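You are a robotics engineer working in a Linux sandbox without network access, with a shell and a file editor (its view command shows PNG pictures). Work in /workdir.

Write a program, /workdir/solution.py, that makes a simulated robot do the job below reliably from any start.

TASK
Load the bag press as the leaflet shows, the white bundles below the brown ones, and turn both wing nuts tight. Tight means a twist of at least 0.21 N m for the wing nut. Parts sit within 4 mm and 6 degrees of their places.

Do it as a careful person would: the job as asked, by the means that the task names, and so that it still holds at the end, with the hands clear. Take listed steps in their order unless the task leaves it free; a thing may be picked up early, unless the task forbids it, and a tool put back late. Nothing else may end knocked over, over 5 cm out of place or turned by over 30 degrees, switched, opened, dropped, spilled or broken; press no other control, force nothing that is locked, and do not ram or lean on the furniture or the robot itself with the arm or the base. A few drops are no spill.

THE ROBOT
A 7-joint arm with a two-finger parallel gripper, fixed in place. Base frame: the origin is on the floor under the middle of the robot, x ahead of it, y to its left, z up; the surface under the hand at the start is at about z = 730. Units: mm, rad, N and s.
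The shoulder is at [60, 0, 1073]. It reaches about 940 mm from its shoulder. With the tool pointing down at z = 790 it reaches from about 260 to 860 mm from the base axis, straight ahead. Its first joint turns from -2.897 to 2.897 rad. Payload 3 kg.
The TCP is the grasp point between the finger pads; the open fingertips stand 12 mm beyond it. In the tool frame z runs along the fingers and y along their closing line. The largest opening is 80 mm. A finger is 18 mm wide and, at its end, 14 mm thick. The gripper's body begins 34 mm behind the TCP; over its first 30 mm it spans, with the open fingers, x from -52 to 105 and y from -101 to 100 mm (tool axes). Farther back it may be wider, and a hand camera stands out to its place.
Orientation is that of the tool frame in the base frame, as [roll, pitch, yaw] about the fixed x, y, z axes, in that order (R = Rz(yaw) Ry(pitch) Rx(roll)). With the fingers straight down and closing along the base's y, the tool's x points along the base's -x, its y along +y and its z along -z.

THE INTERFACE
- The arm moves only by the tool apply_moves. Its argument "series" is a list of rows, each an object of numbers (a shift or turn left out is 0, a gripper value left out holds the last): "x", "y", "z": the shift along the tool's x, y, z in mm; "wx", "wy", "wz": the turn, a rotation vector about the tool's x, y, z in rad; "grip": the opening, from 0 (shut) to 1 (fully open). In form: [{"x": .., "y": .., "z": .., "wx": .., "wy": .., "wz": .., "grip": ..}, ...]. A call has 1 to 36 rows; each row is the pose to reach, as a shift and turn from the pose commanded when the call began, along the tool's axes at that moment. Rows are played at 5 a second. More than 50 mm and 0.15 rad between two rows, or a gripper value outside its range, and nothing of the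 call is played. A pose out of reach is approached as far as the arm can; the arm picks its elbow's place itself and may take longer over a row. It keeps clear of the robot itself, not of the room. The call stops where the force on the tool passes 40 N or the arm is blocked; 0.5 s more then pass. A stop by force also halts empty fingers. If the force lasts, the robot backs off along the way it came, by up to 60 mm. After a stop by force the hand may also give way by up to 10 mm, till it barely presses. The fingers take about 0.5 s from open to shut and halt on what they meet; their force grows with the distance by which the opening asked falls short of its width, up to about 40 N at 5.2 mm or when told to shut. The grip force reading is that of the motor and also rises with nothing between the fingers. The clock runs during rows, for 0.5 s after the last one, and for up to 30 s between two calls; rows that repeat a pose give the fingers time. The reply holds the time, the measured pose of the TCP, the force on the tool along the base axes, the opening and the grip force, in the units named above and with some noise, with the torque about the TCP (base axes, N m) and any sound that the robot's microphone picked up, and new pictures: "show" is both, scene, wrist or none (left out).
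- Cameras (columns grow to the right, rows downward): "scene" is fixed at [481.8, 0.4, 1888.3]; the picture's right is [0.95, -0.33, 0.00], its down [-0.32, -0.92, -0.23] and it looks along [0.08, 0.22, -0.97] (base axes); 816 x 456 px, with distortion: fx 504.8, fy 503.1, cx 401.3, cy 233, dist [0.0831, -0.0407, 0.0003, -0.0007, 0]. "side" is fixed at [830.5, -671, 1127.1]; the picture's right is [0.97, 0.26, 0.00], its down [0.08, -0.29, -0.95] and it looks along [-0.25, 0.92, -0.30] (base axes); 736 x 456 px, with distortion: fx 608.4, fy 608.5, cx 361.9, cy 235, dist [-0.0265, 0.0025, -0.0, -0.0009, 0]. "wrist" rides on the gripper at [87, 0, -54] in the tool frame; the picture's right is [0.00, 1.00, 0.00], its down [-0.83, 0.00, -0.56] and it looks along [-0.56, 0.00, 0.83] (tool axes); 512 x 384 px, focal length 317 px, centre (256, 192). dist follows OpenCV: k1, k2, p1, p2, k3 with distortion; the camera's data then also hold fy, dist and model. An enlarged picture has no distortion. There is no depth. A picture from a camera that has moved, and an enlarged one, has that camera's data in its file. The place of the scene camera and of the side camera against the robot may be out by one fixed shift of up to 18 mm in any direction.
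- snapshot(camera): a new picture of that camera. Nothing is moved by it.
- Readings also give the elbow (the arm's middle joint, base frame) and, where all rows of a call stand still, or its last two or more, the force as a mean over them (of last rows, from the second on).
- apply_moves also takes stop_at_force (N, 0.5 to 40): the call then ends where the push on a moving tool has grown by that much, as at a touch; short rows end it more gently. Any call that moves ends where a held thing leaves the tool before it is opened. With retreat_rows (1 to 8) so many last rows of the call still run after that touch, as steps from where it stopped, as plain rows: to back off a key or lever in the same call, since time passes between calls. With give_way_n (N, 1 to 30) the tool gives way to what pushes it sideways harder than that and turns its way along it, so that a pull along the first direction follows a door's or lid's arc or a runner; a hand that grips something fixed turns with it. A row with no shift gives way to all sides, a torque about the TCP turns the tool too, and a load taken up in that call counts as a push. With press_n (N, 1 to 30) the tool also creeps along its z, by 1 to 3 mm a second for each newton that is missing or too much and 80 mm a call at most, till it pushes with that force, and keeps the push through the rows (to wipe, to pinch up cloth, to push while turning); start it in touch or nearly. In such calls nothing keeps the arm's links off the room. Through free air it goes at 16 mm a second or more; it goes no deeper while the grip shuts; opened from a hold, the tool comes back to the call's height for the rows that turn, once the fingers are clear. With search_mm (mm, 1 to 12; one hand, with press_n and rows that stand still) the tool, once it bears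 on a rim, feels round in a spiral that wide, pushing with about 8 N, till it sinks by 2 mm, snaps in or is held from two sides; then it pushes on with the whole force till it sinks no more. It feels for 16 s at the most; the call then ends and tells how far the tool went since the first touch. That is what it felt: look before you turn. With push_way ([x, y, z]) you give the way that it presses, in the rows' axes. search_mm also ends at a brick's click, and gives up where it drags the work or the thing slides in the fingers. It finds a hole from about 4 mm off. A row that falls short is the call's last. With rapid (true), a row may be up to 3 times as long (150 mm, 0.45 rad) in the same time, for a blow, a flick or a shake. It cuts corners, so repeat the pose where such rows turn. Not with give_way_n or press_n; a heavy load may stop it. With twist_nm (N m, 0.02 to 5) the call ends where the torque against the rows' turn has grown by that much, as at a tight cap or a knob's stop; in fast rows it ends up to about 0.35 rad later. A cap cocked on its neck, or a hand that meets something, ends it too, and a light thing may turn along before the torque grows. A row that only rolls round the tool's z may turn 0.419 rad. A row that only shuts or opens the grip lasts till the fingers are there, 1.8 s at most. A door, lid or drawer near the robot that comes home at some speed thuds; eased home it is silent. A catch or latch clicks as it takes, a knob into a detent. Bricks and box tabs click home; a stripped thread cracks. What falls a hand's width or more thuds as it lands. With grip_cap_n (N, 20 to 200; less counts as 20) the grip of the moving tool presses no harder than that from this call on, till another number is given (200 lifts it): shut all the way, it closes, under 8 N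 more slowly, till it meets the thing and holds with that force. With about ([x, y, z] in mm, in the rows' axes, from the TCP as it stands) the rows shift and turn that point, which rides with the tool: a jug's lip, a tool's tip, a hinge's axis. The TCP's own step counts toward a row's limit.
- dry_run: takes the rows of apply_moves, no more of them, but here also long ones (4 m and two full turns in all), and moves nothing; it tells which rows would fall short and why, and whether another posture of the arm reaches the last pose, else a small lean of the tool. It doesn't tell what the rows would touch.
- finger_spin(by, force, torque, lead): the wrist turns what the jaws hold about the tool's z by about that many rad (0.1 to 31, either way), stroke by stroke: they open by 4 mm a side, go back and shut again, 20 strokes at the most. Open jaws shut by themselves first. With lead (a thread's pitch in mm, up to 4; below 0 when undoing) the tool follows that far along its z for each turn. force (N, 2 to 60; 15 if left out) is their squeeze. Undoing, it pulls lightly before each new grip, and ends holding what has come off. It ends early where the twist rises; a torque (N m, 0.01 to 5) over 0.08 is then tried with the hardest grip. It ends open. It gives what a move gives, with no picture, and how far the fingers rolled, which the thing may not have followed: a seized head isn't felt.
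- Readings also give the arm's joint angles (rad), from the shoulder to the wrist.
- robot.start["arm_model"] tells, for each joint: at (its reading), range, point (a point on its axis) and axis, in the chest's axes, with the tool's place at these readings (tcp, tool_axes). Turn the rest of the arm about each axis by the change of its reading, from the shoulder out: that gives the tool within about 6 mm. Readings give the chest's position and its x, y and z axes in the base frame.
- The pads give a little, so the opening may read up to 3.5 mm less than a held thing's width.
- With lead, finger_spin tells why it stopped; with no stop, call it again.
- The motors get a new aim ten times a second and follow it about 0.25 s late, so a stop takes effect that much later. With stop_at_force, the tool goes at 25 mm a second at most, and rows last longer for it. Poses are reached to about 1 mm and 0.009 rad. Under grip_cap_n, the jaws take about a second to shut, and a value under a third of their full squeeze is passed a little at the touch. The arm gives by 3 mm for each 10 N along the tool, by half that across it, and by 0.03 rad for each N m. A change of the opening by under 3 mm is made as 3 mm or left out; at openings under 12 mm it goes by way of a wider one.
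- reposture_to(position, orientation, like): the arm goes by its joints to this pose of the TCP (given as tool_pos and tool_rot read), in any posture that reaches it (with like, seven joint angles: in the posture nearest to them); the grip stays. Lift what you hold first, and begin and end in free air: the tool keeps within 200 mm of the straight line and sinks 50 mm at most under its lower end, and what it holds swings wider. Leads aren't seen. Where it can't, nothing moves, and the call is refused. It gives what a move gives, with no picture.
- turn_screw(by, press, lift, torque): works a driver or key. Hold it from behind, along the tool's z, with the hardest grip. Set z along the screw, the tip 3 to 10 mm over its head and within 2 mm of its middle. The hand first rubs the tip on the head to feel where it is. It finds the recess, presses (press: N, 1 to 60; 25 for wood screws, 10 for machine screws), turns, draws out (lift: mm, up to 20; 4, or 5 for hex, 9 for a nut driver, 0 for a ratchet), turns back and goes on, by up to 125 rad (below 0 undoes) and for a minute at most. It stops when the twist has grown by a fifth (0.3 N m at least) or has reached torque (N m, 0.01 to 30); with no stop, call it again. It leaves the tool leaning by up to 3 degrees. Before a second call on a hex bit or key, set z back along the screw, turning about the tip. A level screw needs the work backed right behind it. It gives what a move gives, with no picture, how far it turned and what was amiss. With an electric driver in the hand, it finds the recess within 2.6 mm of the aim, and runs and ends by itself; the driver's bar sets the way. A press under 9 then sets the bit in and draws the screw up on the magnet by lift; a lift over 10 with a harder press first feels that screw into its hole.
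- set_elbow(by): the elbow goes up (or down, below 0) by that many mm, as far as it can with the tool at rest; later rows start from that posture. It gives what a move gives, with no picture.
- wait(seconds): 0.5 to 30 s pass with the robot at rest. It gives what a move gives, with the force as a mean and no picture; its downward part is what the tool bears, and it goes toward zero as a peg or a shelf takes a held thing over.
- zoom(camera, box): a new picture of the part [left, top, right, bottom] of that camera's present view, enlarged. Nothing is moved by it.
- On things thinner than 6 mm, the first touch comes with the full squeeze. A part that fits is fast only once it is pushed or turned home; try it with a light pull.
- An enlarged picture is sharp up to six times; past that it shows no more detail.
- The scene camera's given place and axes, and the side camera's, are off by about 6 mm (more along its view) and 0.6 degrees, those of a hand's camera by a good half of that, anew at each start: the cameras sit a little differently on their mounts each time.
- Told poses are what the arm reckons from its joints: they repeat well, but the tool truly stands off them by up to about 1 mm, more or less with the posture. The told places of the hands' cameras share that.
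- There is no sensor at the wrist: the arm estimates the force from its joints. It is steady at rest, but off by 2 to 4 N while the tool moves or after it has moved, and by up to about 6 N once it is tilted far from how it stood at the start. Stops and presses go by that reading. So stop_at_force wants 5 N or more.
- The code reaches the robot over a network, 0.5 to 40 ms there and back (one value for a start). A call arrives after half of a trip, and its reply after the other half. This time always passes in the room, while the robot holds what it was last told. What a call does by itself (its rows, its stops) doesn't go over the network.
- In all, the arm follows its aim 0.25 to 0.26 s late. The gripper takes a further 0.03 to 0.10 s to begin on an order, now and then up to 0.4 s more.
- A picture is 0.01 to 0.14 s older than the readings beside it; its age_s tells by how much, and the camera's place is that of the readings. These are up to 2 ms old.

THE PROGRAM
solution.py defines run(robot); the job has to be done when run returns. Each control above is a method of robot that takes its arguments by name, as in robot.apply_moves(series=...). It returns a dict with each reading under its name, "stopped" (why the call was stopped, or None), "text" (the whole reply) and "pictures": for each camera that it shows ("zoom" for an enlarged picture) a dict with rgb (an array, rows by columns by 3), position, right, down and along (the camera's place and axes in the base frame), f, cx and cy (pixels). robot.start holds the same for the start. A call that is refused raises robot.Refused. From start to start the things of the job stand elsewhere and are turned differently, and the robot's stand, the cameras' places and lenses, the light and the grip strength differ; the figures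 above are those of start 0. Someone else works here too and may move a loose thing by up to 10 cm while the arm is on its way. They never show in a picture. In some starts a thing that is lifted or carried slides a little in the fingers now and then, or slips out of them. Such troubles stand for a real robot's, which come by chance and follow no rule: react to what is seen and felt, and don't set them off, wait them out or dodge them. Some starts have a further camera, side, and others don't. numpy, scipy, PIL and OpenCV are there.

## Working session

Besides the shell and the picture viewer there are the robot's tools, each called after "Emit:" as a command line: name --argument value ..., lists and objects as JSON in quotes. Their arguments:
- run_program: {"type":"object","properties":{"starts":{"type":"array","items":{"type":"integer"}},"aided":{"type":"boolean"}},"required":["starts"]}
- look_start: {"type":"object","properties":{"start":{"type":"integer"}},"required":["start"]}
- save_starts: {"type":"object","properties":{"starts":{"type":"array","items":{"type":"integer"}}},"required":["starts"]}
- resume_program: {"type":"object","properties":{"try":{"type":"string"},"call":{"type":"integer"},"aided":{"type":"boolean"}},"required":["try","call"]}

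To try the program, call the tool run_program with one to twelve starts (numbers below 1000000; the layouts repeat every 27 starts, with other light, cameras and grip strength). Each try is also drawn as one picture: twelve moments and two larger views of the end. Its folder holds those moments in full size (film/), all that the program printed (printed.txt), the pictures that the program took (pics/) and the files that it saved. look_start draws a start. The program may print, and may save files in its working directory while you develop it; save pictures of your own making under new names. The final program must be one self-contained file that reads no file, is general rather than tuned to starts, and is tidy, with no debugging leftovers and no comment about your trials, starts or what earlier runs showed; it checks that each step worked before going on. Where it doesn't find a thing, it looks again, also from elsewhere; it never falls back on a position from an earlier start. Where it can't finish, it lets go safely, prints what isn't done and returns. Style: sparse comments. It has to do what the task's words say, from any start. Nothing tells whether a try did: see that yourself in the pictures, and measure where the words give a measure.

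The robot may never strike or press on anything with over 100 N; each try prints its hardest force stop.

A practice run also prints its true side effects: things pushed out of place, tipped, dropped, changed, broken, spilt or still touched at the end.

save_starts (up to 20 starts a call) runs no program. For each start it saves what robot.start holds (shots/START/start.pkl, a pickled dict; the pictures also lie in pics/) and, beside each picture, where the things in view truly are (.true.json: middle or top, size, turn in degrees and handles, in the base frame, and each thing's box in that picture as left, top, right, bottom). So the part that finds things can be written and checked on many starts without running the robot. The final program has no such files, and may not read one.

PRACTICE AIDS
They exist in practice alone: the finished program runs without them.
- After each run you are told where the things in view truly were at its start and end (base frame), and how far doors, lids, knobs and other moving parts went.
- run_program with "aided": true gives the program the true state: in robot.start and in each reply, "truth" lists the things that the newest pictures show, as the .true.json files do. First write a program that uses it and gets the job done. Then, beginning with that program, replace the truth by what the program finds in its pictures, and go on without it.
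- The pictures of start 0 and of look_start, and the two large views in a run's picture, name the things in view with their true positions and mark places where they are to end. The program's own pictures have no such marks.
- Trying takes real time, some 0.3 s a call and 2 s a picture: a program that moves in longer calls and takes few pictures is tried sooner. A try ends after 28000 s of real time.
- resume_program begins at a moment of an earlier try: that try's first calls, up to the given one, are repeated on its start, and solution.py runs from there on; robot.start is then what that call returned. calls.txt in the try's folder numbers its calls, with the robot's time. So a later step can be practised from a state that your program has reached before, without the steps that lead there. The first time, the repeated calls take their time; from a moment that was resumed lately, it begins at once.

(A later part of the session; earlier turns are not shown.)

```bash
cd /workdir && for r in 1095 1084 1087 1088 1090 1099 1107 1082; do echo == $r; dev/lg 053_start$r 'DROP|= shift|< measure_metal|find_studs|^!!|STOP' 135 | awk '/DROP/{p=1} p' | grep -v 'dropped on purpose' | awk '{k=substr($0,1,29)} /^< measure_metal/ && c[k]++>0 {next} {print}' | head -19; done
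```

```text
== 1095
DROP washer 0 5 [110.4, 143.1, 195.1] -> [108 142 15 tilt 160] [-108 0 132 tilt 0]
< measure_metal nut<94.2 727.0 739.0 13.8/87.6/89.0>0.79
< measure_metal nut<140.9 636.6 739.0 85.7/86.2/81.7>0.79
< measure_metal nut<141.0 636.4 739.0 87.1/86.3/82.8>0.78
< measure_metal nut<94.0 727.1 739.0 9.9/87.5/85.0>0.82
!! put_washer no washer is to be found within reach
< measure_metal nut<94.1 727.0 739.1 23.6/87.7/98.4>0.77
< measure_metal nut<141.3 636.6 739.0 76.0/87.5/72.1>0.79
< measure_metal nut<94.2 726.8 739.0 14.0/86.9/89.3>0.79
!! put_washer no washer is to be found within reach
< measure_metal nut<93.9 727.0 739.0 9.7/87.1/84.8>0.81
< measure_metal nut<141.2 636.8 739.0 71.8/87.7/67.9>0.78
< measure_metal nut<141.1 636.6 739.0 74.9/87.3/71.1>0.80
!! put_washer no washer is to be found within reach
!! put_washer no washer is to be found within reach
== 1084
DROP washer 4 6 [135.5, -15.7, 195.0] -> [151 -22 2 tilt 0] [-109 0 131 tilt 0]
< measure_metal nut<386.6 502.5 739.3 -87.9/86.8/114.6>0.82
< measure_metal washer<280.0 493.9 730.0 0.0>0.92
= shift <462.5 281.0 864.0 h135.1/0.0> True <458.6 285.0 864.0 h135.5/0.2> F [-12.9, 13.0, 2.0] T -0.12 op 56.00 
= find_studs <371.7 371.3 730.0 135.1>
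< measure_metal washer<279.9 493.9 730.0 -0.0>0.92
= shift <463.1 280.3 864.0 h135.1/0.0> False <457.0 286.0 864.3 h135.4/0.3> F [-14.9, 13.2, 1.5] T 0.01 op 56.00 
= find_studs <371.9 371.0 730.0 135.1>
< measure_metal washer<280.1 494.0 730.0 0.0>0.88
= shift <463.3 280.0 864.0 h135.1/0.0> False <458.2 285.0 863.3 h135.4/0.0> F [-13.0, 13.7, 2.9] T 0.02 op 56.00 
!! find_studs the studs aren't to be seen
= shift <464.2 280.9 864.0 h135.4/0.0> False <459.6 285.7 864.3 h135.9/0.2> F [-12.4, 14.6, 2.0] T -0.04 op 56.00 
= find_studs <372.5 370.7 730.0 135.1>
< measure_metal washer<280.2 493.6 730.0 -0.0>0.89
= shift <463.9 279.7 864.0 h135.1/0.0> False <458.7 284.6 863.8 h135.4/0.4> F [-15.7, 14.2, 2.2] T 0.01 op 56.00 
!! find_studs the studs aren't to be seen
= shift <465.0 280.6 864.0 h135.4/0.0> False <459.2 286.5 864.0 h135.8/0.3> F [-14.7, 12.8, 2.8] T 0.09 op 56.00 
= find_studs <372.8 370.4 730.0 135.1>
< measure_metal washer<280.3 493.9 730.0 0.0>0.92
== 1087
DROP washer 1 5 [170.7, -74.6, 195.1] -> [-108 1 131 tilt 0] [169 -76 2 tilt 0]
< measure_metal washer<597.1 127.5 730.0 -0.0>0.91
DROP washer 0 3 [147.2, -48.0, 195.3] -> [-108 1 131 tilt 0] [162 -65 2 tilt 0]
< measure_metal washer<586.8 119.3 730.0 -0.0>0.89
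< measure_metal nut<548.3 405.2 739.0 178.7/89.1/-89.8>0.77
< measure_metal nut<542.3 313.3 730.0 135.5>0.66
< measure_metal nut<378.5 400.3 739.0 -44.4/86.6/-85.8>0.78
< measure_metal nut<542.6 311.0 730.0 89.9>0.59
DROP nut 6 13 [215.7, -36.7, 195.0] -> [-109 1 147 tilt 0] [217 -43 13 tilt 0]
< measure_metal nut<558.0 170.4 730.0 131.5>0.58
< measure_metal nut<537.2 274.6 730.0 120.3>0.63
DROP nut 5 9 [174.7, -22.2, 195.1] -> [-110 1 147 tilt 0] [181 -23 13 tilt 0]
< measure_metal nut<543.2 132.4 730.0 159.1>0.60
< measure_metal nut<529.9 233.2 730.0 174.8>0.61
DROP nut 3 5 [141.0, -9.6, 195.1] -> [-109 1 147 tilt 0] [161 -16 13 tilt 0]
< measure_metal nut<539.9 110.7 730.0 1.7>0.61
= shift <560.8 -179.5 864.0 h97.5/0.0> False <560.4 -171.4 862.9 h98.1/0.4> F [-5.6, 20.2, 2.1] T -0.02 op 55.90 
= find_studs <543.8 -52.9 730.0 97.6>
< measure_metal nut<539.8 110.8 730.0 1.2>0.60
== 1088
DROP washer 1 5 [200.1, -29.7, 195.1] -> [190 -34 10 tilt 0] [-108 0 132 tilt 0]
< measure_metal washer<315.5 517.5 738.0 0.0>0.91
= shift <350.0 415.5 864.0 h-52.7/0.0> False <344.8 422.0 864.9 h-52.5/-0.4> F [-11.9, 17.5, 2.2] T -0.09 op 55.80 
= find_studs <409.3 337.5 730.0 127.3>
DROP washer 1 3 [137.4, -13.2, 195.0] -> [146 -10 9 tilt 148] [-108 -0 132 tilt 0]
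< measure_metal nut<390.7 533.0 739.1 -124.4/87.0/103.4>0.74
< measure_metal nut<346.3 742.0 739.0 -20.2/86.5/87.1>0.78
< measure_metal nut<391.0 533.0 739.0 -153.8/88.0/73.7>0.74
< measure_metal nut<346.6 742.5 739.0 -18.1/86.3/89.4>0.77
< measure_metal washer<329.7 459.7 737.9 127.3/32.2/0.1>0.85
= shift <487.3 234.7 864.0 h127.3/0.0> True <484.7 238.9 864.0 h127.5/0.4> F [-8.5, 12.7, 0.5] T 0.08 op 55.80 
= find_studs <417.8 325.1 730.0 127.4>
< measure_metal washer<329.5 460.1 730.0 0.0>0.87
= shift <496.2 222.7 864.0 h127.4/0.0> False <491.0 228.2 863.7 h127.8/0.4> F [-12.7, 18.6, -0.1] T -0.11 op 55.80 
= find_studs <423.7 315.6 730.0 127.7>
< measure_metal washer<329.4 460.1 730.0 0.0>0.69
< measure_metal washer<329.3 460.1 730.0 -0.0>0.71
!! put_washer no washer is to be found within reach
< measure_metal washer<329.2 460.1 730.0 -0.0>0.66
== 1090
DROP washer 3 5 [136.3, -26.6, 194.9] -> [145 -14 10 tilt 33] [-108 -1 131 tilt 0]
< measure_metal nut<245.5 698.6 739.3 -73.0/86.8/112.6>0.81
< measure_metal washer<403.2 526.3 738.0 131.0/33.1/-0.0>0.90
= shift <572.4 311.8 864.1 h131.0/0.0> False <566.3 319.6 863.5 h131.4/0.4> F [-14.0, 16.1, 3.9] T -0.11 op 56.00 
= find_studs <487.9 408.6 730.1 130.9>
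< measure_metal washer<403.0 526.9 737.6 130.9/31.2/0.0>0.91
= shift <572.4 311.2 864.1 h130.9/0.0> False <565.2 319.8 863.6 h131.2/0.5> F [-15.0, 16.8, 1.4] T -0.08 op 56.00 
= find_studs <488.8 407.8 730.1 131.0>
< measure_metal washer<402.7 526.9 737.1 131.0/29.0/-0.1>0.94
= shift <573.5 310.5 864.1 h131.0/0.0> False <568.0 317.1 863.4 h131.4/0.5> F [-13.2, 14.4, 2.0] T -0.03 op 56.00 
= find_studs <492.0 403.7 730.1 131.1>
< measure_metal washer<401.3 528.3 730.0 0.0>0.92
= shift <576.9 306.5 864.1 h131.1/0.0> False <571.8 313.6 863.3 h131.7/0.2> F [-11.5, 14.5, 1.6] T 0.06 op 56.00 
= find_studs <498.2 396.9 730.1 131.2>
< measure_metal washer<401.2 528.2 730.0 0.0>0.90
= shift <583.2 299.8 864.1 h131.2/0.0> False <578.7 306.5 864.8 h131.7/0.6> F [-11.4, 10.7, 1.0] T -0.07 op 56.00 
= find_studs <506.4 387.7 730.1 131.2>
< measure_metal washer<401.5 528.2 730.0 0.0>0.78
< measure_metal washer<401.6 528.0 730.0 0.0>0.76
== 1099
DROP washer 3 6 [143.6, -59.6, 195.1] -> [154 -76 2 tilt 0] [-108 0 132 tilt 0]
< measure_metal washer<330.9 437.9 730.0 -0.0>0.85
DROP washer 0 3 [136.4, -47.9, 195.0] -> [155 -74 2 tilt 0] [-108 0 132 tilt 0]
< measure_metal washer<329.3 435.7 730.0 -0.0>0.84
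< measure_metal nut<403.0 589.5 739.0 -7.8/86.9/-84.4>0.74
< measure_metal nut<230.7 508.6 739.0 -11.5/86.9/-92.6>0.75
< measure_metal nut<235.7 518.4 730.0 135.6>0.58
< measure_metal nut<231.5 522.0 730.0 139.9>0.57
< measure_metal nut<59.2 498.6 739.0 -116.0/88.0/96.0>0.74
< measure_metal nut<129.2 619.8 730.0 120.1>0.56
DROP nut 5 10 [173.7, -52.0, 195.1] -> [177 -55 13 tilt 0] [-107 -0 147 tilt 0]
< measure_metal nut<301.3 431.0 730.0 18.7>0.59
< measure_metal nut<224.4 495.4 730.0 19.7>0.60
DROP nut 0 5 [238.0, -62.7, 195.1] -> [338 -95 13 tilt 180] [-108 -0 147 tilt 0]
!! stand_nut no nut is to be found within reach
!! stand_nut no nut is to be found within reach
!! stand_nut no nut is to be found within reach
== 1107
DROP washer 3 5 [136.0, -25.5, 194.9] -> [159 -43 2 tilt 180] [-108 1 132 tilt 0]
< measure_metal nut<440.6 496.7 739.1 -77.4/87.1/-96.5>0.80
< measure_metal washer<357.3 481.5 730.0 0.0>0.79
= shift <382.6 401.4 864.1 h-41.6/0.0> False <377.3 405.6 864.5 h-41.1/0.1> F [-12.8, 10.7, 0.2] T -0.09 op 55.90 
= find_studs <456.8 335.6 730.1 138.6>
= shift <391.6 393.2 864.1 h-41.4/0.0> False <385.3 398.2 864.5 h-40.8/-0.2> F [-14.3, 10.9, -0.2] T -0.07 op 55.90 
= find_studs <466.1 327.7 730.1 138.8>
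DROP washer 1 3 [131.8, -15.9, 195.0] -> [267 40 2 tilt 180] [-107 -0 132 tilt 0]
< measure_metal washer<238.9 473.7 730.0 -0.0>0.90
< measure_metal nut<440.7 496.6 739.1 -77.5/86.5/-96.7>0.80
!! set_down something is in the way where the nut was to go
< measure_metal nut<441.7 498.2 739.1 -78.7/87.3/-98.4>0.79
< measure_metal nut<246.8 506.1 739.1 -68.3/87.0/-103.7>0.77
< measure_metal nut<262.6 513.2 730.0 0.1>0.59
< measure_metal nut<387.3 794.1 739.2 -78.9/87.6/120.5>0.77
< measure_metal nut<240.6 540.4 739.0 8.1/87.2/-82.0>0.74
< measure_metal nut<241.1 542.0 730.0 120.6>0.58
DROP nut 1 14 [280.5, -15.8, 195.1] -> [-108 1 147 tilt 0] [290 -16 13 tilt 0]
< measure_metal nut<258.5 530.9 730.0 129.9>0.55
== 1082
DROP washer 2 5 [174.7, -38.9, 195.1] -> [189 -47 2 tilt 0] [-108 0 132 tilt 0]
< measure_metal washer<352.9 629.5 730.0 0.0>0.94
DROP washer 1 3 [131.8, -13.8, 195.0] -> 
< measure_metal washer<268.5 695.7 730.0 0.0>0.86
< measure_metal nut<424.6 774.5 739.1 -51.2/87.8/102.0>0.73
< measure_metal nut<216.5 631.7 730.0 1.1>0.59
STOP #611 stopped in row 4: the held thing left the tool; the commanded pose is now the measured one
!! hold_over the nut slipped out
< measure_metal nut<198.5 627.6 739.0 -68.0/86.3/92.0>0.79
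< measure_metal nut<215.4 628.6 730.0 134.5>0.53
< measure_metal nut<166.5 750.8 739.0 -132.4/88.0/67.3>0.73
< measure_metal nut<157.9 690.3 730.0 150.3>0.58
DROP nut 7 12 [194.9, 1.4, 195.0] -> [148 7 11 tilt 84] [-108 -0 147 tilt 0]
< measure_metal nut<334.7 557.1 739.7 -45.5/66.6/-76.5>0.74
= shift <553.4 379.3 864.0 h137.0/0.0> False <546.5 386.3 863.5 h137.3/0.4> F [-12.5, 13.4, -0.5] T 0.07 op 56.00 
= find_studs <459.1 467.5 730.0 136.8>
< measure_metal nut<334.9 557.4 739.6 -44.9/66.8/-76.2>0.74
= shift <553.2 379.2 864.0 h136.8/0.0> False <546.0 386.8 863.3 h137.3/0.5> F [-15.3, 12.1, 0.2] T 0.18 op 55.90 
= find_studs <459.4 467.4 730.0 136.9>
```

```bash
cd /workdir; ls; wc -l src/*; cat dev/build.sh; cat dev/dropm.py
```

```text
__pycache__
dev
pics
runs
shots
solution.py
src
start0
tmp
   112 src/a_core.py
   202 src/b_arm.py
   202 src/c_view.py
   111 src/d_models.py
   264 src/e_find.py
   161 src/f_room.py
   324 src/g_plan.py
   116 src/h_hand.py
   430 src/i_eyes.py
   408 src/j_job.py
  2330 total
#!/bin/bash
cd /workdir
cat src/?_*.py > solution.py
[ "$1" = final ] || cat dev/trace.py $1 >> solution.py
python3 -m py_compile solution.py && (python3 -m pyflakes solution.py 2>/dev/null; wc -l solution.py)


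# ======== dev: lets go of washers and nuts on the way, to practise the recovery
import random as _rnd
_ho=Job.hold_over; _dropped={}
def _truth(s,kind):
    T=[t for t in s.arm.robot.snapshot(camera='scene').get('truth',[]) if _NAME.get(t['name'],t['name'])==kind]
    return ' '.join('[%.0f %.0f %.0f tilt %s]'%(*s.room.bed.local(t['centre']),t['tilt']) for t in T)
def _ho2(s,targets,gap):
    held=s.hand.held; n=(held.kind,len(s.room.parts),int(np.sign(s.room.bed.local(targets[0].p)[0])))
    if held.kind in DROPS and n[2]>0 and _dropped.get(n,0)<DROPS[held.kind]:
        _dropped[n]=_dropped.get(n,0)+1
        t=min((t for t in targets if s.plan.reaches(t@held.pose.inverse())),key=lambda t:s.plan.roll_to(t@held.pose.inverse()))
        s.hand.rise(); path=s.plan.route((t@held.pose.inverse()).lifted_to(CARRY),s.hand.load())
        if len(path)>14: s.arm.travel(path[:-10]); path=path[-10:]
        far=[i for i,p in enumerate(path) if length((p.p-path[-1].p)[:2])<(150 if held.kind=='washer' else 260)]
        k=max(0,_rnd.choice(far)-1)
        rows=s.arm.rows(path+path[-1:]*2); rows[k]['grip']=min(1,(s.arm.opening+25)/80)
        s.arm.note(s.arm.robot.apply_moves(series=rows)); s.arm.aim=s.arm.pose
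        s.arm.grip(75); here=s.arm.pose; h=s.hand.held; s.hand.held=None
        s.eyes.park(); say('DROP',held.kind,k,len(path),s.room.bed.local(path[k].p),'->',_truth(s,held.kind))
        s.hand.fly(here); s.hand.held=h; s.room.home=s.room.bed
        raise Trouble('dropped on purpose')
    return _ho(s,targets,gap)
Job.hold_over=_ho2
_steps=Job.steps
def _steps2(s):
    _rnd.seed(int(s.arm.pose.p.sum()*10)+SEED)
    return list(_steps(s))[:LAST]
Job.steps=_steps2
_ln=Arm.line
def _ln2(s,*a,**k):
    r=_ln(s,*a,**k)
    if k.get('stop_at_force')==35: say('= shift',a[0],r,*_st(s))
    return r
Arm.line=_ln2
ATTEMPTS=17
DROPS,LAST,SEED={'washer':2,'nut':4},13,1
```

```bash
cd /workdir; cat src/j_job.py
```

```text
# ---------------------------------------------------------------- the job

TWIST = 0.8
LEAD = 1.5
ATTEMPTS = 15


class Job:
    """lost is where the hand last missed or lost a part; fall is a slab that fell and hasn't been seen to."""

    def __init__(self, robot):
        self.arm, self.room = Arm(robot), Room()
        self.chain = self.arm.chain
        self.plan = Planner(self.arm, HandCamera(self.arm), self.room)
        self.hand = Hand(self.arm, self.plan, self.room)
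        self.eyes = Eyes(robot, self.hand)
        self.lost = self.fall = None
        self.tries = 0

    def steps(self):
        """Each has a name, an action and a test of its outcome."""
        yield "finding the press", self.eyes.get_bearings, None
        for number, kind in enumerate(ORDER, 1):
            yield f"layer {number} ({kind})", self.lay_slab, partial(self.stacked, number)
        for number, end in enumerate((-1, 1), 1):
            yield f"washer {number}", partial(self.put_washer, end), partial(self.eyes.washer_on, end)
        for number, end in enumerate((-1, 1), 1):
            yield f"wing nut {number}", partial(self.put_nut, end), partial(self.eyes.nut_on, end)
        yield "tightening the wing nuts", self.tighten, None

    def attempt(self, action, test):
        self.lost, self.tries, reason = None, 0, "it didn't pass its check"
        for snag in self.room.of("snag"):
            self.room.forget(snag)
        while self.tries < ATTEMPTS:
            try:
                action()
                self.lost = None
                if not test:
                    return
            except Trouble as trouble:
                reason = trouble
                self.tries += 4 * isinstance(trouble, Missing)
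                if self.lost is None or not isinstance(trouble, Missing):
                    self.recover()
            with suppress(Trouble):
                if test and test():
                    return
            self.tries += 1
        raise Trouble(reason)

    def recover(self):
        """Ends with the hand empty and up; what it held goes back where it was taken."""
        arm, hand = self.arm, self.hand
        with suppress(Trouble):
            if hand.held and hand.holds():
                hand.set_down(hand.grasp.tool)
        self.lost = at_height(arm.pose.p, TABLE)
        if hand.held and hand.held.kind in COLOUR_OF:
            self.fall = Thing(hand.held.kind, arm.pose @ hand.held.pose)
        if hand.held and hand.holds():
            arm.lower(TABLE + 16, 7)
            hand.release()
        hand.held = None
        with suppress(Trouble):
            hand.rise()
        arm.grip(80)

    def search_points(self):
        azimuth = self.chain.azimuth(self.room.bed.p)
        points = [self.chain.polar(azimuth + radians(turn), radius, TABLE)
                  for turn, radius in product(range(-54, 55, 27), (400, 620))]
        return [point for point in points if self.room.inside(point) > -120]

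    def searches(self, kind, near):
        """Ever wider ways to look for a part."""
        eyes, bed = self.eyes, self.room.bed.p
        if near is not None:
            eyes.look_around(near)
        yield
        yield eyes.survey()
        if kind in COLOUR_OF and near is not None:
            yield self.clear_fallen(kind, near)
        for side in (0.5 * pi, -0.5 * pi, 0, pi):
            yield eyes.look_beside_press(side)
        for point in [bed] + self.search_points():
            yield eyes.look_around(point)
        yield eyes.survey(other_side=True)
        if kind in COLOUR_OF:
            for point in [bed] + self.search_points():
                yield self.clear_fallen(kind, point)

    def find_slab(self, kind):
        """One that fell comes first, since it may be in the way."""
        def order(slab):
            if self.lost is not None:
                return 0, length(slab.pose.p - self.lost)
            return not self.plan.slab_grasp(slab, slab), self.chain.radius(slab.pose.p)

        for _ in self.searches(kind, self.lost):
            for place in sorted(self.room.of(kind), key=order):
                slab = self.eyes.measure_slab(place)
                if slab:
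                    return slab
        raise Missing(f"no {kind} is to be found")

    def within_grasp(self, thing, grasp_for):
        """The thing, if it can be gripped. Where it lies too close to the press, that is first drawn aside."""
        kind = thing.kind
        for _ in range(6):
            if grasp_for(thing):
                return thing
            shift = self.plan.press_shift(thing)
            if not shift:
                break
            self.hand.shift_press(*shift)
            self.eyes.find_studs()
            thing = self.eyes.measure_metal(thing)
            if not thing or thing.kind != kind:
                break
        return None

    def find_metal(self, kind, grasp_for):
        room, tried = self.room, []
        rests = room.of("rest")

        def odds(thing):
            on_rest = any(over(rest, thing.pose.p, 5) for rest in rests)
            off_table = max(0, -room.inside(thing.pose.p))
            fallen = self.lost is not None and length(thing.pose.p - self.lost) < 130 and thing.score > 0.22
            return (fallen, thing.kind == kind, off_table < 100, on_rest == (kind == "washer"),
                    thing.score - off_table / 200)

        near = rests[0].pose.p if self.lost is None and kind == "washer" and rests and not room.of(kind) else self.lost
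        for _ in self.searches(kind, near):
            for place in sorted(room.of(kind, "metal"), key=odds, reverse=True):
                if sum(length((place.pose.p - point)[:2]) < 20 for point in tried) < 2:
                    tried.append(place.pose.p)
                    thing = self.eyes.measure_metal(place)
                    if thing and thing.kind == kind and (thing := self.within_grasp(thing, grasp_for)):
                        return thing
        raise Missing(f"no {kind} is to be found within reach")

    def pick(self, thing, grasp):
        if not grasp:
            raise Trouble(f"there is no room to get at the {thing.kind}")
        self.hand.hover(grasp, 42 if thing.kind in COLOUR_OF else 32)
        self.eyes.check(thing)
        self.hand.take(thing, grasp)

    def move_slab(self, slab, grasp):
        """Lays it flat in a handy place."""
        hand, plan = self.hand, self.plan
        held = grasp.holding(slab, grasp.tool)
        tool = plan.setting_down(held, grasp.pitch, 70, lambda laid: plan.slab_grasp(laid, slab, 3))
        self.pick(slab, grasp)
        hand.rise(CARRY + 0.7 * SIZES[slab.kind][0] * abs(slab.pose.R[2, 0]))
        return hand.set_down(tool)

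    def clear_fallen(self, kind, point):
        """Gets a slab off what it has fallen on, if there is one near the point."""
        for _ in range(5):
            slab = self.eyes.fallen_slab(kind, point)
            if not slab:
                return
            self.room.things.append(slab)
            try:
                grasp = self.plan.awkward_grasp(slab, slab, lifts=(0, 4))
                if grasp:
                    self.lost = self.move_slab(slab, grasp).pose.p
                    return
                tool, shift = self.plan.pull_down(slab)
                self.hand.pull_down(tool, shift)
                point = self.lost = at_height(slab.pose.p + shift, TABLE)
            finally:
                self.room.forget(slab)
        raise Trouble(f"the fallen {kind} can't be laid flat")

    def pick_slab(self, kind):
        """One that is hard to get at is first slid or moved to a handier place."""
        hand, plan = self.hand, self.plan
        slab, stuck = self.find_slab(kind), False
        for _ in range(8):
            if not plan.slab_grasp(slab, slab):
                self.eyes.confirm_metal_near(slab)
            if grasp := plan.slab_grasp(slab, slab):
                return self.pick(slab, grasp)
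            before, grasp = slab.pose, plan.awkward_grasp(slab, slab)
            slide = None if stuck and grasp else plan.drag(slab, upright=bool(grasp))
            if slide:
                hand.drag(slab, *slide)
            elif grasp:
                slab = self.move_slab(slab, grasp)
            else:
                break
            slab = self.eyes.measure_slab(slab) or self.find_slab(kind)
            stuck = length(slab.pose.p - before.p) < 6
        raise Trouble(f"the {kind} can't be brought into reach")

    def hold_over(self, targets, gap):
        """Brings the held thing over the handiest target, gap above the studs; gives the tool's pose at the target."""
        held = self.hand.held
        targets = [target for target in targets if self.plan.reaches(target @ held.pose.inverse())]
        if not targets:
            raise Trouble("the press is out of reach")
        target = min(targets, key=lambda target: self.plan.roll_to(target @ held.pose.inverse()))
        self.hand.fly(target @ held.pose.inverse())
        if "bundle" not in held.kind:
            self.eyes.in_hand()
        tool = target @ held.pose.inverse()
        self.arm.settle(tool.shifted((self.room.stud(1)[2] + gap - target.p[2]) * UP))
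        return tool

    def put_down(self, z, margin):
        self.arm.lower(z, 8)
        self.hand.check_hold()
        if self.arm.pose.p[2] > z + margin:
            raise Trouble(f"the {self.hand.held.kind} doesn't go down")
        self.arm.ease_off()
        self.hand.release()
        self.hand.rise()

    def after_fall(self):
        """The slab may have landed on other things, and may have shifted the bundle on top of the stack."""
        room = self.room
        for _ in range(3):
            with suppress(Trouble):
                self.clear_fallen(self.fall.kind, at_height(self.fall.pose.p, TABLE))
                break
            self.recover()
        self.fall = None
        if "bundle" in room.parts[-1].kind:
            kind = room.parts.pop().kind
            if not self.slab_laid() and not self.askew(kind):
                self.clear_fallen(kind, room.bed.p)

    def askew(self, kind):
        """A slab that is on the stack but not in its place, if there is one."""
        slabs = (slab for slab in self.room.of(kind) if slab.pose.p[2] > TABLE + 5)
        return next((slab for slab in slabs if over(self.room.press()[0], slab.pose.p, 0)), None)

    def fetch_far_slabs(self):
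        """Those behind the press, before the stack shuts them in."""
        plan = self.plan
        for place in self.room.of(*ORDER):
            behind = plan.far_out(place) and clearance(place.pose.place(skin_of(place.kind)), self.room.press()) < 110
            if behind and not plan.slab_grasp(place, place) and plan.awkward_grasp(place, place):
                slab = self.eyes.measure_slab(place)
                if slab and (grasp := plan.awkward_grasp(slab, slab)):
                    self.move_slab(slab, grasp)

    def lay_slab(self):
        room = self.room
        if self.fall:
            self.after_fall()
        elif not self.tries:
            self.fetch_far_slabs()
        elif self.lost is not None and self.tries % 3 == 0:
            self.clear_fallen(ORDER[room.layers()], self.lost)
        kind = ORDER[room.layers()]
        if slab := self.askew(kind):
            room.forget(slab)
            self.pick(slab, self.plan.slab_grasp(slab, None))
        else:
            self.pick_slab(kind)
        tool = self.hold_over([room.bed @ frame(z=room.top(), yaw=end) for end in (0, pi)], 4)
        self.put_down(tool.p[2] - 2, 7 if "bundle" in kind else 5)

    def stacked(self, number):
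        return self.slab_laid() and self.room.layers() == number

    def slab_laid(self):
        """Whether the next layer is in its place; if so, it counts as part of the press from now on."""
        room = self.room
        kind = ORDER[room.layers()]
        self.eyes.find_studs()
        slab = self.eyes.top_slab(kind)
        if slab.score < (0.38 if self.lost is None else 0.5):
            return False
        pose = room.bed.inverse() @ slab.pose
        if length(pose.p[:2]) > (2.9 if "bundle" in kind else 3.5) or abs(wrap(pose.yaw, pi)) > radians(2.5):
            room.add(Thing(kind, slab.pose.lifted_to(room.seat(0)[2] + 1)))
            return False
        room.things = [thing for thing in room.things if not over(slab, thing.pose.p, 0)]
        room.parts.append(Thing(kind, frame(z=room.top())))
        return True

    def put_washer(self, end):
        self.eyes.find_stud(end)
        washer = self.find_metal("washer", self.plan.washer_grasp)
        self.pick(washer, self.plan.washer_grasp(washer))
        tool = self.hold_over([Pose(self.room.seat(end), yawed(radians(turn))) for turn in range(0, 360, 15)], 3)
        self.put_down(tool.p[2] + 1, 4)

    def raise_nut(self, nut, grasp):
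        """Tips a nut up as far as the hand can; one that leans on its wings is only laid flat."""
        hand = self.hand
        self.pick(nut, grasp)
        turn = tilt_of(nut) - radians(88) if tilt_of(nut) > radians(100) else radians(75)
        pitch = np.clip(grasp.pitch - np.sign(grasp.pitch) * turn, radians(-28), radians(45))
        return hand.set_down(self.plan.setting_down(hand.held, pitch, 64, self.plan.suits_nut))

    def stand_nut(self):
        """Gets a nut upright on the table, by way of a handier place where need be."""
        hand, plan = self.hand, self.plan
        nut = self.find_metal("nut", plan.loose_grasp)
        for _ in range(8):
            if stands(nut) and (grasp := plan.standing_grasp(nut)):
                return nut, grasp
            if lies_level(nut) and (grasp := plan.raising_grasp(nut, nut)):
                nut = self.raise_nut(nut, grasp)
            else:
                grasp = plan.loose_grasp(nut)
                self.pick(nut, grasp)
                nut = hand.set_down(plan.setting_down(hand.held, grasp.pitch, 64, plan.suits_nut))
            self.lost = nut.pose.p
            nut = self.eyes.measure_metal(nut)
            if not nut or nut.kind != "nut":
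                nut = self.find_metal("nut", plan.loose_grasp)
        raise Trouble("the nut won't stand")

    def start_nut(self, end):
        arm, hand, room = self.arm, self.hand, self.room
        self.eyes.find_stud(end)
        self.pick(*self.stand_nut())
        tip = room.stud(end)
        wound_back = hand_at(self.chain.azimuth(tip) + pi + 3.1)
        tool = self.hold_over([Pose(tip, yawed(heading(wound_back @ hand.held.pose.R[:, 0])))], 3)
        arm.lower(tool.p[2] - 4, 7)
        hand.check_hold()
        arm.roll(4.9, 0, 0.25, press_n=6)
        threaded = arm.pose
        arm.play([threaded.shifted(pull * UP) for pull in (1, 2, 3, 4, 4)])
        if arm.pose.p[2] > threaded.p[2] + 1.4:
            raise Trouble("the nut doesn't take on the thread")
        arm.move(threaded.shifted(UP))
        room.parts.append(Thing("metal", room.bed.inverse() @ Pose(tip + 3 * UP, room.bed.R)))
        hand.release()
        hand.rise()

    def put_nut(self, end):
        if not self.eyes.nut_on(end):
            self.start_nut(end)
        self.screw(end, 5, 0.4)

    def grip_hub(self):
        """Tries a little higher where the fingertips close on the washer."""
        arm = self.arm
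        for _ in range(3):
            if 15 < arm.grip(0, grip_cap_n=200) < 24:
                return
            arm.grip(62)
            arm.move(arm.aim.shifted(2 * UP))
        raise Trouble("the grip missed the nut's hub")

    def screw(self, end, strokes, step):
        """Turns a nut by its hub, half a turn a stroke; tells whether it stood firm against the twist."""
        arm, chain = self.arm, self.chain
        nut = self.eyes.nut_on(end)
        if not nut:
            self.eyes.find_bed()
            raise Trouble("the nut isn't on its stud")
        grip = at_height(nut.pose.p, self.room.seat(end)[2] + SIZES["washer"][2] + 14.5)
        tools = [Pose(grip, hand_at(nut.pose.yaw + side * pi / 2)) for side in (-1, 1)]
        tool = min(tools, key=lambda tool: (chain.solve(tool, 0.15) is None, chain.roll_of(tool)))
        self.hand.fly(tool, 62)
        arm.settle(tool.shifted(28 * UP))
        if not arm.lower(grip[2], 8) and arm.pose.p[2] > grip[2] + 3:
            raise Trouble("the hand met something over the nut")
        for left in reversed(range(strokes)):
            self.grip_hub()
            start = arm.joints[6]
            angle = min(pi, chain.high[6] - 0.2 - start)
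            sink = LEAD * angle / (2 * pi)
            free = arm.roll(angle, sink, step, twist_nm=TWIST)
            rolled = arm.joints[6] - start
            arm.grip(62)
            if not free or not left:
                break
            arm.roll(-pi, -sink, 0.41)
        self.hand.rise()
        # The fingers may slide on the hub till they bear on the wings, so only a look tells if the nut turned.
        after = not free and rolled < 1.2 and self.eyes.nut_on(end)
        return bool(after) and abs(wrap(after.pose.yaw - nut.pose.yaw, pi)) < radians(4)

    def tighten(self):
        """By turns, till both nuts stand firm one after the other."""
        before = False
        for end in (-1, 1) * 14:
            firm = self.screw(end, 1, 0.15)
            if firm and before:
                return
            before = firm
        raise Trouble("the nuts don't get tight")


def run(robot):
    job = Job(robot)
    steps = list(job.steps())
    for done, (name, action, test) in enumerate(steps):
        try:
            job.attempt(action, test)
        except (Trouble, robot.Refused) as trouble:
            print(f"Stopped at {name}: {trouble}. Not done: {', '.join(step[0] for step in steps[done:])}.")
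            break
    with suppress(Trouble, robot.Refused):
        job.recover()
        job.eyes.park()
```

```bash
cd /workdir; cat src/a_core.py src/b_arm.py src/h_hand.py
```

```text
"""Loads the bag press and tightens its two wing nuts. Units: mm, rad, N."""
import heapq
import math
from contextlib import suppress
from dataclasses import dataclass
from functools import cache, partial
from itertools import cycle, islice, product, takewhile
from math import pi, radians

import cv2
import numpy as np
from scipy.optimize import least_squares
from scipy.spatial.transform import Rotation

UP = np.array([0.0, 0.0, 1.0])


class Trouble(Exception):
    """A step didn't work."""


class Missing(Trouble):
    """A full search found nothing."""


# ---------------------------------------------------------------- geometry

def rotation(vector):
    return cv2.Rodrigues(np.asarray(vector, float))[0]


def turn_between(a, b):
    """The turn from orientation a to b, as a vector in base axes."""
    return Rotation.from_matrix(b @ a.T).as_rotvec()


def yawed(angle):
    return rotation([0, 0, angle])


def way(angle):
    return np.array([math.cos(angle), math.sin(angle), 0.0])


def heading(v):
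    return math.atan2(v[1], v[0])


def wrap(angle, period=2 * pi):
    return (angle + period / 2) % period - period / 2


def length(v):
    return float(np.linalg.norm(v))


def at_height(p, z):
    return np.array([p[0], p[1], z])


def hand_at(angle, pitch=0.0):
    """Fingers down, the tool's x at this heading; a positive pitch raises the camera."""
    return yawed(angle) @ np.diag([1.0, -1.0, -1.0]) @ rotation([0, pitch, 0])


@dataclass
class Pose:
    p: np.ndarray
    R: np.ndarray

    def __matmul__(self, other):
        return Pose(self.p + self.R @ other.p, self.R @ other.R)

    def inverse(self):
        return Pose(-self.R.T @ self.p, self.R.T)

    def place(self, points):
        return np.asarray(points, float) @ self.R.T + self.p

    def local(self, points):
        return (np.asarray(points, float) - self.p) @ self.R

    def shifted(self, by):
        return Pose(self.p + by, self.R)

    def lifted_to(self, z):
        return Pose(at_height(self.p, z), self.R)

    def nudged(self, step):
        """Shifted and turned along its own axes."""
        return self @ Pose(np.asarray(step[:3], float), rotation(step[3:]))

    def toward(self, other, part):
        return Pose(self.p + part * (other.p - self.p), rotation(part * turn_between(self.R, other.R)) @ self.R)

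    def apart(self, other):
        return length(other.p - self.p), length(turn_between(self.R, other.R))

    def steps_to(self, other, step):
        off, askew = self.apart(other)
        n = max(1, math.ceil(off / step), math.ceil(askew / 0.13))
        return [self.toward(other, i / n) for i in range(1, n + 1)]

    @property
    def yaw(self):
        return heading(self.R[:, 0])


def frame(x=0.0, y=0.0, z=0.0, yaw=0.0):
    return Pose(np.array([x, y, z], float), yawed(yaw))


# ---------------------------------------------------------------- the arm

LIMB_RADIUS = 58.0


def tool_pose(reading):
    return Pose(np.array(reading["tool_pos"], float), Rotation.from_euler("xyz", reading["tool_rot"]).as_matrix())


class Chain:
    """The arm's kinematics, with the elbow kept upright."""

    def __init__(self, start):
        model = start["arm_model"]
        chest = Pose(np.array(start["chest position"], float), np.array(start["chest axes"], float).T)
        self.zero = np.array(model["at"])
        self.low, self.high = np.array(model["range"]).T
        self.points = chest.place(model["point"])
        self.axes = np.array(model["axis"]) @ chest.R.T
        self.axes /= np.linalg.norm(self.axes, axis=1, keepdims=True)
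        self.tool = Pose(chest.place(model["tcp"]), chest.R @ np.array(model["tool_axes"]).T)
        self.shoulder, elbow, wrist = self.points[[0, 3, 5]]
        self.span = length(elbow - self.shoulder) + length(wrist - elbow)
        self.wrist = self.tool.local(wrist)

    def azimuth(self, p):
        return heading(p - self.shoulder)

    def radius(self, p):
        return length((p - self.shoulder)[:2])

    def polar(self, azimuth, radius, z):
        return at_height(self.shoulder + radius * way(azimuth), z)

    def forward(self, q):
        R, t = np.eye(3), np.zeros(3)
        points, axes = np.empty((7, 3)), np.empty((7, 3))
        for i, angle in enumerate(q - self.zero):
            points[i], axes[i] = R @ self.points[i] + t, R @ self.axes[i]
            R = R @ rotation(self.axes[i] * angle)
            t = points[i] - R @ self.points[i]
        return Pose(t, R) @ self.tool, points, axes

    def limbs(self, q):
        """The middles of balls of LIMB_RADIUS that make up the wrist and the forearm."""
        _, points, axes = self.forward(q)
        offsets = np.array([(0, -15), (0, 35), (0, 80), (-70, 70), (-140, 45), (-210, 0)])
        return np.vstack([points[5] + offsets @ axes[4:6], (points[5] + points[6]) / 2])

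    def roll_of(self, pose):
        """Roughly the last joint's angle at this pose."""
        z = pose.R[:, 2]
        upright = rotation(np.cross(z, -UP) * math.acos(min(1, -z[2])) / max(length(z[:2]), 1e-9)) @ pose.R
        middle = (self.low[6] + self.high[6]) / 2
        return middle + wrap(pi - heading(upright[:, 0]) + self.azimuth(pose.p) - middle)

    def slack(self, pose):
        """How much farther the arm could stretch."""
        shoulder = pose.local(self.shoulder)
        return self.span - math.hypot(length(shoulder[:2]) - length(self.wrist[:2]), shoulder[2] - self.wrist[2])

    def solve(self, pose, margin=0.1):
        """Joint angles for the pose, or None where a joint would be nearer than margin to its stop."""
        if self.slack(pose) < 0:
            return None
        q = np.array([self.azimuth(pose.p), 0.6, 0, 1.6, 0, 0.9, self.roll_of(pose)])
        free = [0, 1, 3, 4, 5, 6]
        for _ in range(40):
            tool, points, axes = self.forward(q)
            error = np.r_[(pose.p - tool.p) / 300, turn_between(tool.R, pose.R)]
            if length(error) < 2e-3:
                inside = np.all(q > self.low + margin) and np.all(q < self.high - margin)
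                return q if inside and abs(q[4]) < 1.4 else None
            J = np.c_[np.cross(axes, tool.p - points) / 300, axes][free].T
            step = np.linalg.solve(J.T @ J + 1e-3 * np.eye(6), J.T @ error)
            q[free] += step * min(1, 0.5 / length(step))
            q[3] = max(q[3], 0.4)
        return None


class Arm:
    def __init__(self, robot):
        self.robot = robot
        self.chain = Chain(robot.start)
        self.note(robot.start)
        self.aim = self.pose

    def note(self, reply):
        self.reply = reply
        self.pose = tool_pose(reply)
        self.joints = np.array(reply["joint angles"])
        self.opening = reply["opening"]
        return reply

    def rows(self, poses):
        names = ("x", "y", "z", "wx", "wy", "wz")
        steps = [np.r_[pose.p - self.aim.p, turn_between(self.aim.R, pose.R)].reshape(2, 3) @ self.aim.R
                 for pose in poses]
        return [dict(zip(names, step.ravel().tolist())) for step in steps]

    def play(self, poses, opening=None, **options):
        """Goes through the poses; tells whether it came to the last one."""
        for first in range(0, len(poses), 18):
            part = poses[first:first + 18]
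            rows = self.rows(part)
            if opening is not None:
                rows[0]["grip"] = opening / 80
            self.note(self.robot.apply_moves(series=rows, **options))
            off, askew = self.pose.apart(part[-1])
            if self.reply["stopped"] or off > 6 or askew > 0.06:
                self.aim = self.pose
                return False
            self.aim = part[-1] if options else part[-1].toward(self.pose, 0.4)
        return True

    def line(self, goal, step=40, **options):
        return self.play(self.aim.steps_to(goal, step) + [goal], **options)

    def move(self, goal, **options):
        if not self.line(goal, **options):
            raise Trouble(self.reply["stopped"] or "the arm fell short")

    def settle(self, goal):
        """Works off what is left of the way after a move."""
        self.move(goal)
        for _ in range(4):
            off, askew = self.pose.apart(goal)
            if off < 0.5 and askew < 0.004:
                return
            self.aim = self.pose.toward(self.aim, 0.3)
            self.play([goal] * 2)

    def lower(self, z, force, gentle=10):
        """Goes straight down to z, slowly for the last mm; tells whether it got there without a touch."""
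        goal = self.aim.lifted_to(z)
        near = goal.lifted_to(min(z + gentle, self.aim.p[2]))
        poses = self.aim.steps_to(near, 20) + near.steps_to(goal, 2) + [goal]
        reached = self.play(poses, stop_at_force=force)
        self.aim = goal.lifted_to(self.aim.p[2])
        return reached

    def ease_off(self):
        """Takes the load off the hand after a touch from above."""
        self.play([self.aim.lifted_to(self.pose.p[2] + 0.5)] * 2)

    def roll(self, angle, sink, step, **options):
        """Turns about the tool's z and sinks along it; tells whether nothing stopped it."""
        n = math.ceil(abs(angle) / step)
        rows = [{"wz": angle * i / n, "z": sink * i / n} for i in range(1, n + 1)]
        self.note(self.robot.apply_moves(series=rows, **options))
        as_planned = not self.reply["stopped"] and "press_n" not in options
        self.aim = self.aim.nudged([0, 0, sink, 0, 0, angle]) if as_planned else self.pose
        return not self.reply["stopped"]

    def grip(self, opening, **options):
        self.note(self.robot.apply_moves(series=[{"grip": opening / 80}] * 2, **options))
        return self.opening

    def travel(self, path, opening=None):
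        """Follows a long path, and brings the elbow back upright where it drifts."""
        n = math.ceil((len(path) + 1) / math.ceil((len(path) + 1) / 14))
        path = path + path[-1:]
        for first in range(0, len(path), n):
            part = path[first:first + n]
            self.play(part, opening)
            if self.reply["stopped"]:
                raise Trouble(self.reply["stopped"])
            joints = self.chain.solve(part[-1], 0.02)
            if joints is not None and np.abs(joints - self.joints).max() > (0.3 if first + n < len(path) else 0.12):
                self.reposture(part[-1], joints)
        off, askew = self.pose.apart(path[-1])
        if off > 6 or askew > 0.06:
            raise Trouble("the arm fell short")

    def reposture(self, pose, joints):
        angles = Rotation.from_matrix(pose.R).as_euler("xyz")
        try:
            self.note(self.robot.reposture_to(position=pose.p.tolist(), orientation=angles.tolist(),
                                              like=joints.tolist()))
        except self.robot.Refused:
            return
        self.aim = self.pose

    def sweep(self, start, goal):
        """Poses on an arc round the shoulder, rolling the way that the last joint allows."""
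        chain = self.chain
        ends = []
        for pose in (start, goal):
            azimuth, roll = chain.azimuth(pose.p), chain.roll_of(pose)
            lean = turn_between(hand_at(pi - roll), yawed(-azimuth) @ pose.R)
            ends.append(np.r_[azimuth, chain.radius(pose.p), pose.p[2], roll, lean])

        def pose_at(s):
            azimuth, radius, z, roll, *lean = ends[0] + s * (ends[1] - ends[0])
            return Pose(chain.polar(azimuth, radius, z), yawed(azimuth) @ rotation(lean) @ hand_at(pi - roll))

        probes = [pose_at(s) for s in np.linspace(0, 1, 13)]
        gaps = np.array([a.apart(b) for a, b in zip(probes, probes[1:])])
        n = max(1, math.ceil(12 * (gaps / [42, 0.135]).max()))
        return [pose_at(i / n) for i in range(1, n + 1)]


# ---------------------------------------------------------------- moving and holding

class Hand:
    """held is posed in the tool frame."""

    def __init__(self, arm, plan, room):
        self.arm, self.plan, self.room = arm, plan, room
        self.held = self.grasp = None

    def rise(self, z=CARRY):
        arm = self.arm
        if arm.aim.p[2] < z - 2 and not arm.line(arm.aim.lifted_to(z)):
            self.check_hold()
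            arm.move(arm.aim.lifted_to(z))
        self.check_hold()

    def load(self):
        return self.held.pose.place(skin_of(self.held.kind, 25)) if self.held else fingers(80)

    def fly(self, goal, opening=None):
        """Goes to the goal, or to the carrying height over it."""
        self.rise()
        self.arm.travel(self.plan.route(goal.lifted_to(max(CARRY, goal.p[2])), self.load()), opening)
        self.check_hold()

    def holds(self):
        low, high = self.grasp.width
        return low < self.arm.opening < high

    def check_hold(self):
        if self.held and not self.holds():
            raise Trouble(f"the {self.held.kind} slipped out")

    def hover(self, grasp, gap):
        self.fly(grasp.tool, grasp.opening)
        self.arm.settle(grasp.tool.shifted(gap * UP))

    def take(self, thing, grasp):
        """From the hover over it."""
        arm = self.arm
        arm.lower(grasp.tool.p[2], 8)
        if arm.pose.p[2] > grasp.tool.p[2] + 1.8:
            tips = arm.pose.place([(0, side * (grasp.opening / 2 + 7), 12) for side in (-1, 1)])
            self.room.things += [Thing("snag", frame(*tip - 12 * UP, arm.pose.yaw)) for tip in tips]
            raise Trouble(f"the hand met something over the {thing.kind}")
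        arm.grip(0, grip_cap_n=28 if "bundle" in thing.kind else 200)
        self.grasp = grasp
        if not self.holds():
            arm.grip(grasp.opening)
            raise Trouble(f"the grip missed the {thing.kind}")
        self.room.forget(thing)
        self.held = grasp.holding(thing, arm.pose)

    def release(self):
        self.arm.grip(min(80, max(self.grasp.opening, self.arm.opening + 14)))
        held, self.held = self.held, None
        return Thing(held.kind, self.arm.pose @ held.pose)

    def set_down(self, tool):
        """A nut is kept low, as it would bounce far."""
        low = None
        if self.held.kind == "nut":
            self.rise(self.arm.aim.p[2] + HOP)
            low = self.plan.low_route(tool.shifted(HOP * UP), np.vstack([self.load(), fingers(50)]))
        if low:
            self.arm.travel(low)
        else:
            self.fly(tool)
        if self.arm.line(tool.shifted(30 * UP)) and self.holds():
            self.arm.lower(tool.p[2], 7, 16)
        self.check_hold()
        if self.arm.pose.p[2] > tool.p[2] + (15 if self.held.kind in COLOUR_OF else 6):
            self.room.add(Thing("metal", frame(*tool.p[:2], TABLE), 0.5))
            raise Trouble(f"something is in the way where the {self.held.kind} was to go")
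        self.arm.ease_off()
        thing = self.release()
        self.room.add(thing)
        self.rise()
        return thing

    def slide(self, shifts, depth):
        """Feels for a slab under the shut fingers, presses lightly on it and draws it along, slowly."""
        arm = self.arm
        if arm.lower(arm.aim.p[2] - depth, 6, depth):
            raise Trouble("the fingers found nothing to press on")
        stops = [arm.aim.lifted_to(arm.pose.p[2] - 3).shifted(shift) for shift in [0 * UP, *shifts]]
        arm.line(stops[0], 0.8, stop_at_force=20)
        arm.play([pose for a, b in zip(stops, stops[1:]) for pose in a.steps_to(b, 1.6)] + stops[-1:], stop_at_force=20)

    def drag(self, slab, tool, shifts):
        self.fly(tool, 0)
        self.arm.move(tool.shifted(22 * UP))
        self.slide(shifts, 29)
        slab.pose = slab.pose.shifted(at_height(self.arm.pose.p - tool.p, 0))
        self.rise()

    def shift_press(self, hold, bed):
        arm, tool = self.arm, self.room.bed @ hold
        self.fly(tool, 70)
        arm.settle(tool.shifted(32 * UP))
        if arm.lower(tool.p[2], 8) and 52 < arm.grip(0, grip_cap_n=200) < 59:
            arm.line(bed @ hold, 2, stop_at_force=35)
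            self.room.bed = self.room.bed.toward(bed, length(arm.pose.p - tool.p) / length((bed @ hold).p - tool.p))
        arm.grip(70)
        self.rise()

    def pull_down(self, tool, shift):
        """Draws a leaning slab off its prop, in stretches, since it sinks on the way."""
        self.fly(tool, 0)
        self.arm.move(tool.shifted(22 * UP))
        for _ in range(4):
            self.slide([shift / 4], 34)
            self.rise(self.arm.pose.p[2] + 5)
        self.rise()
```

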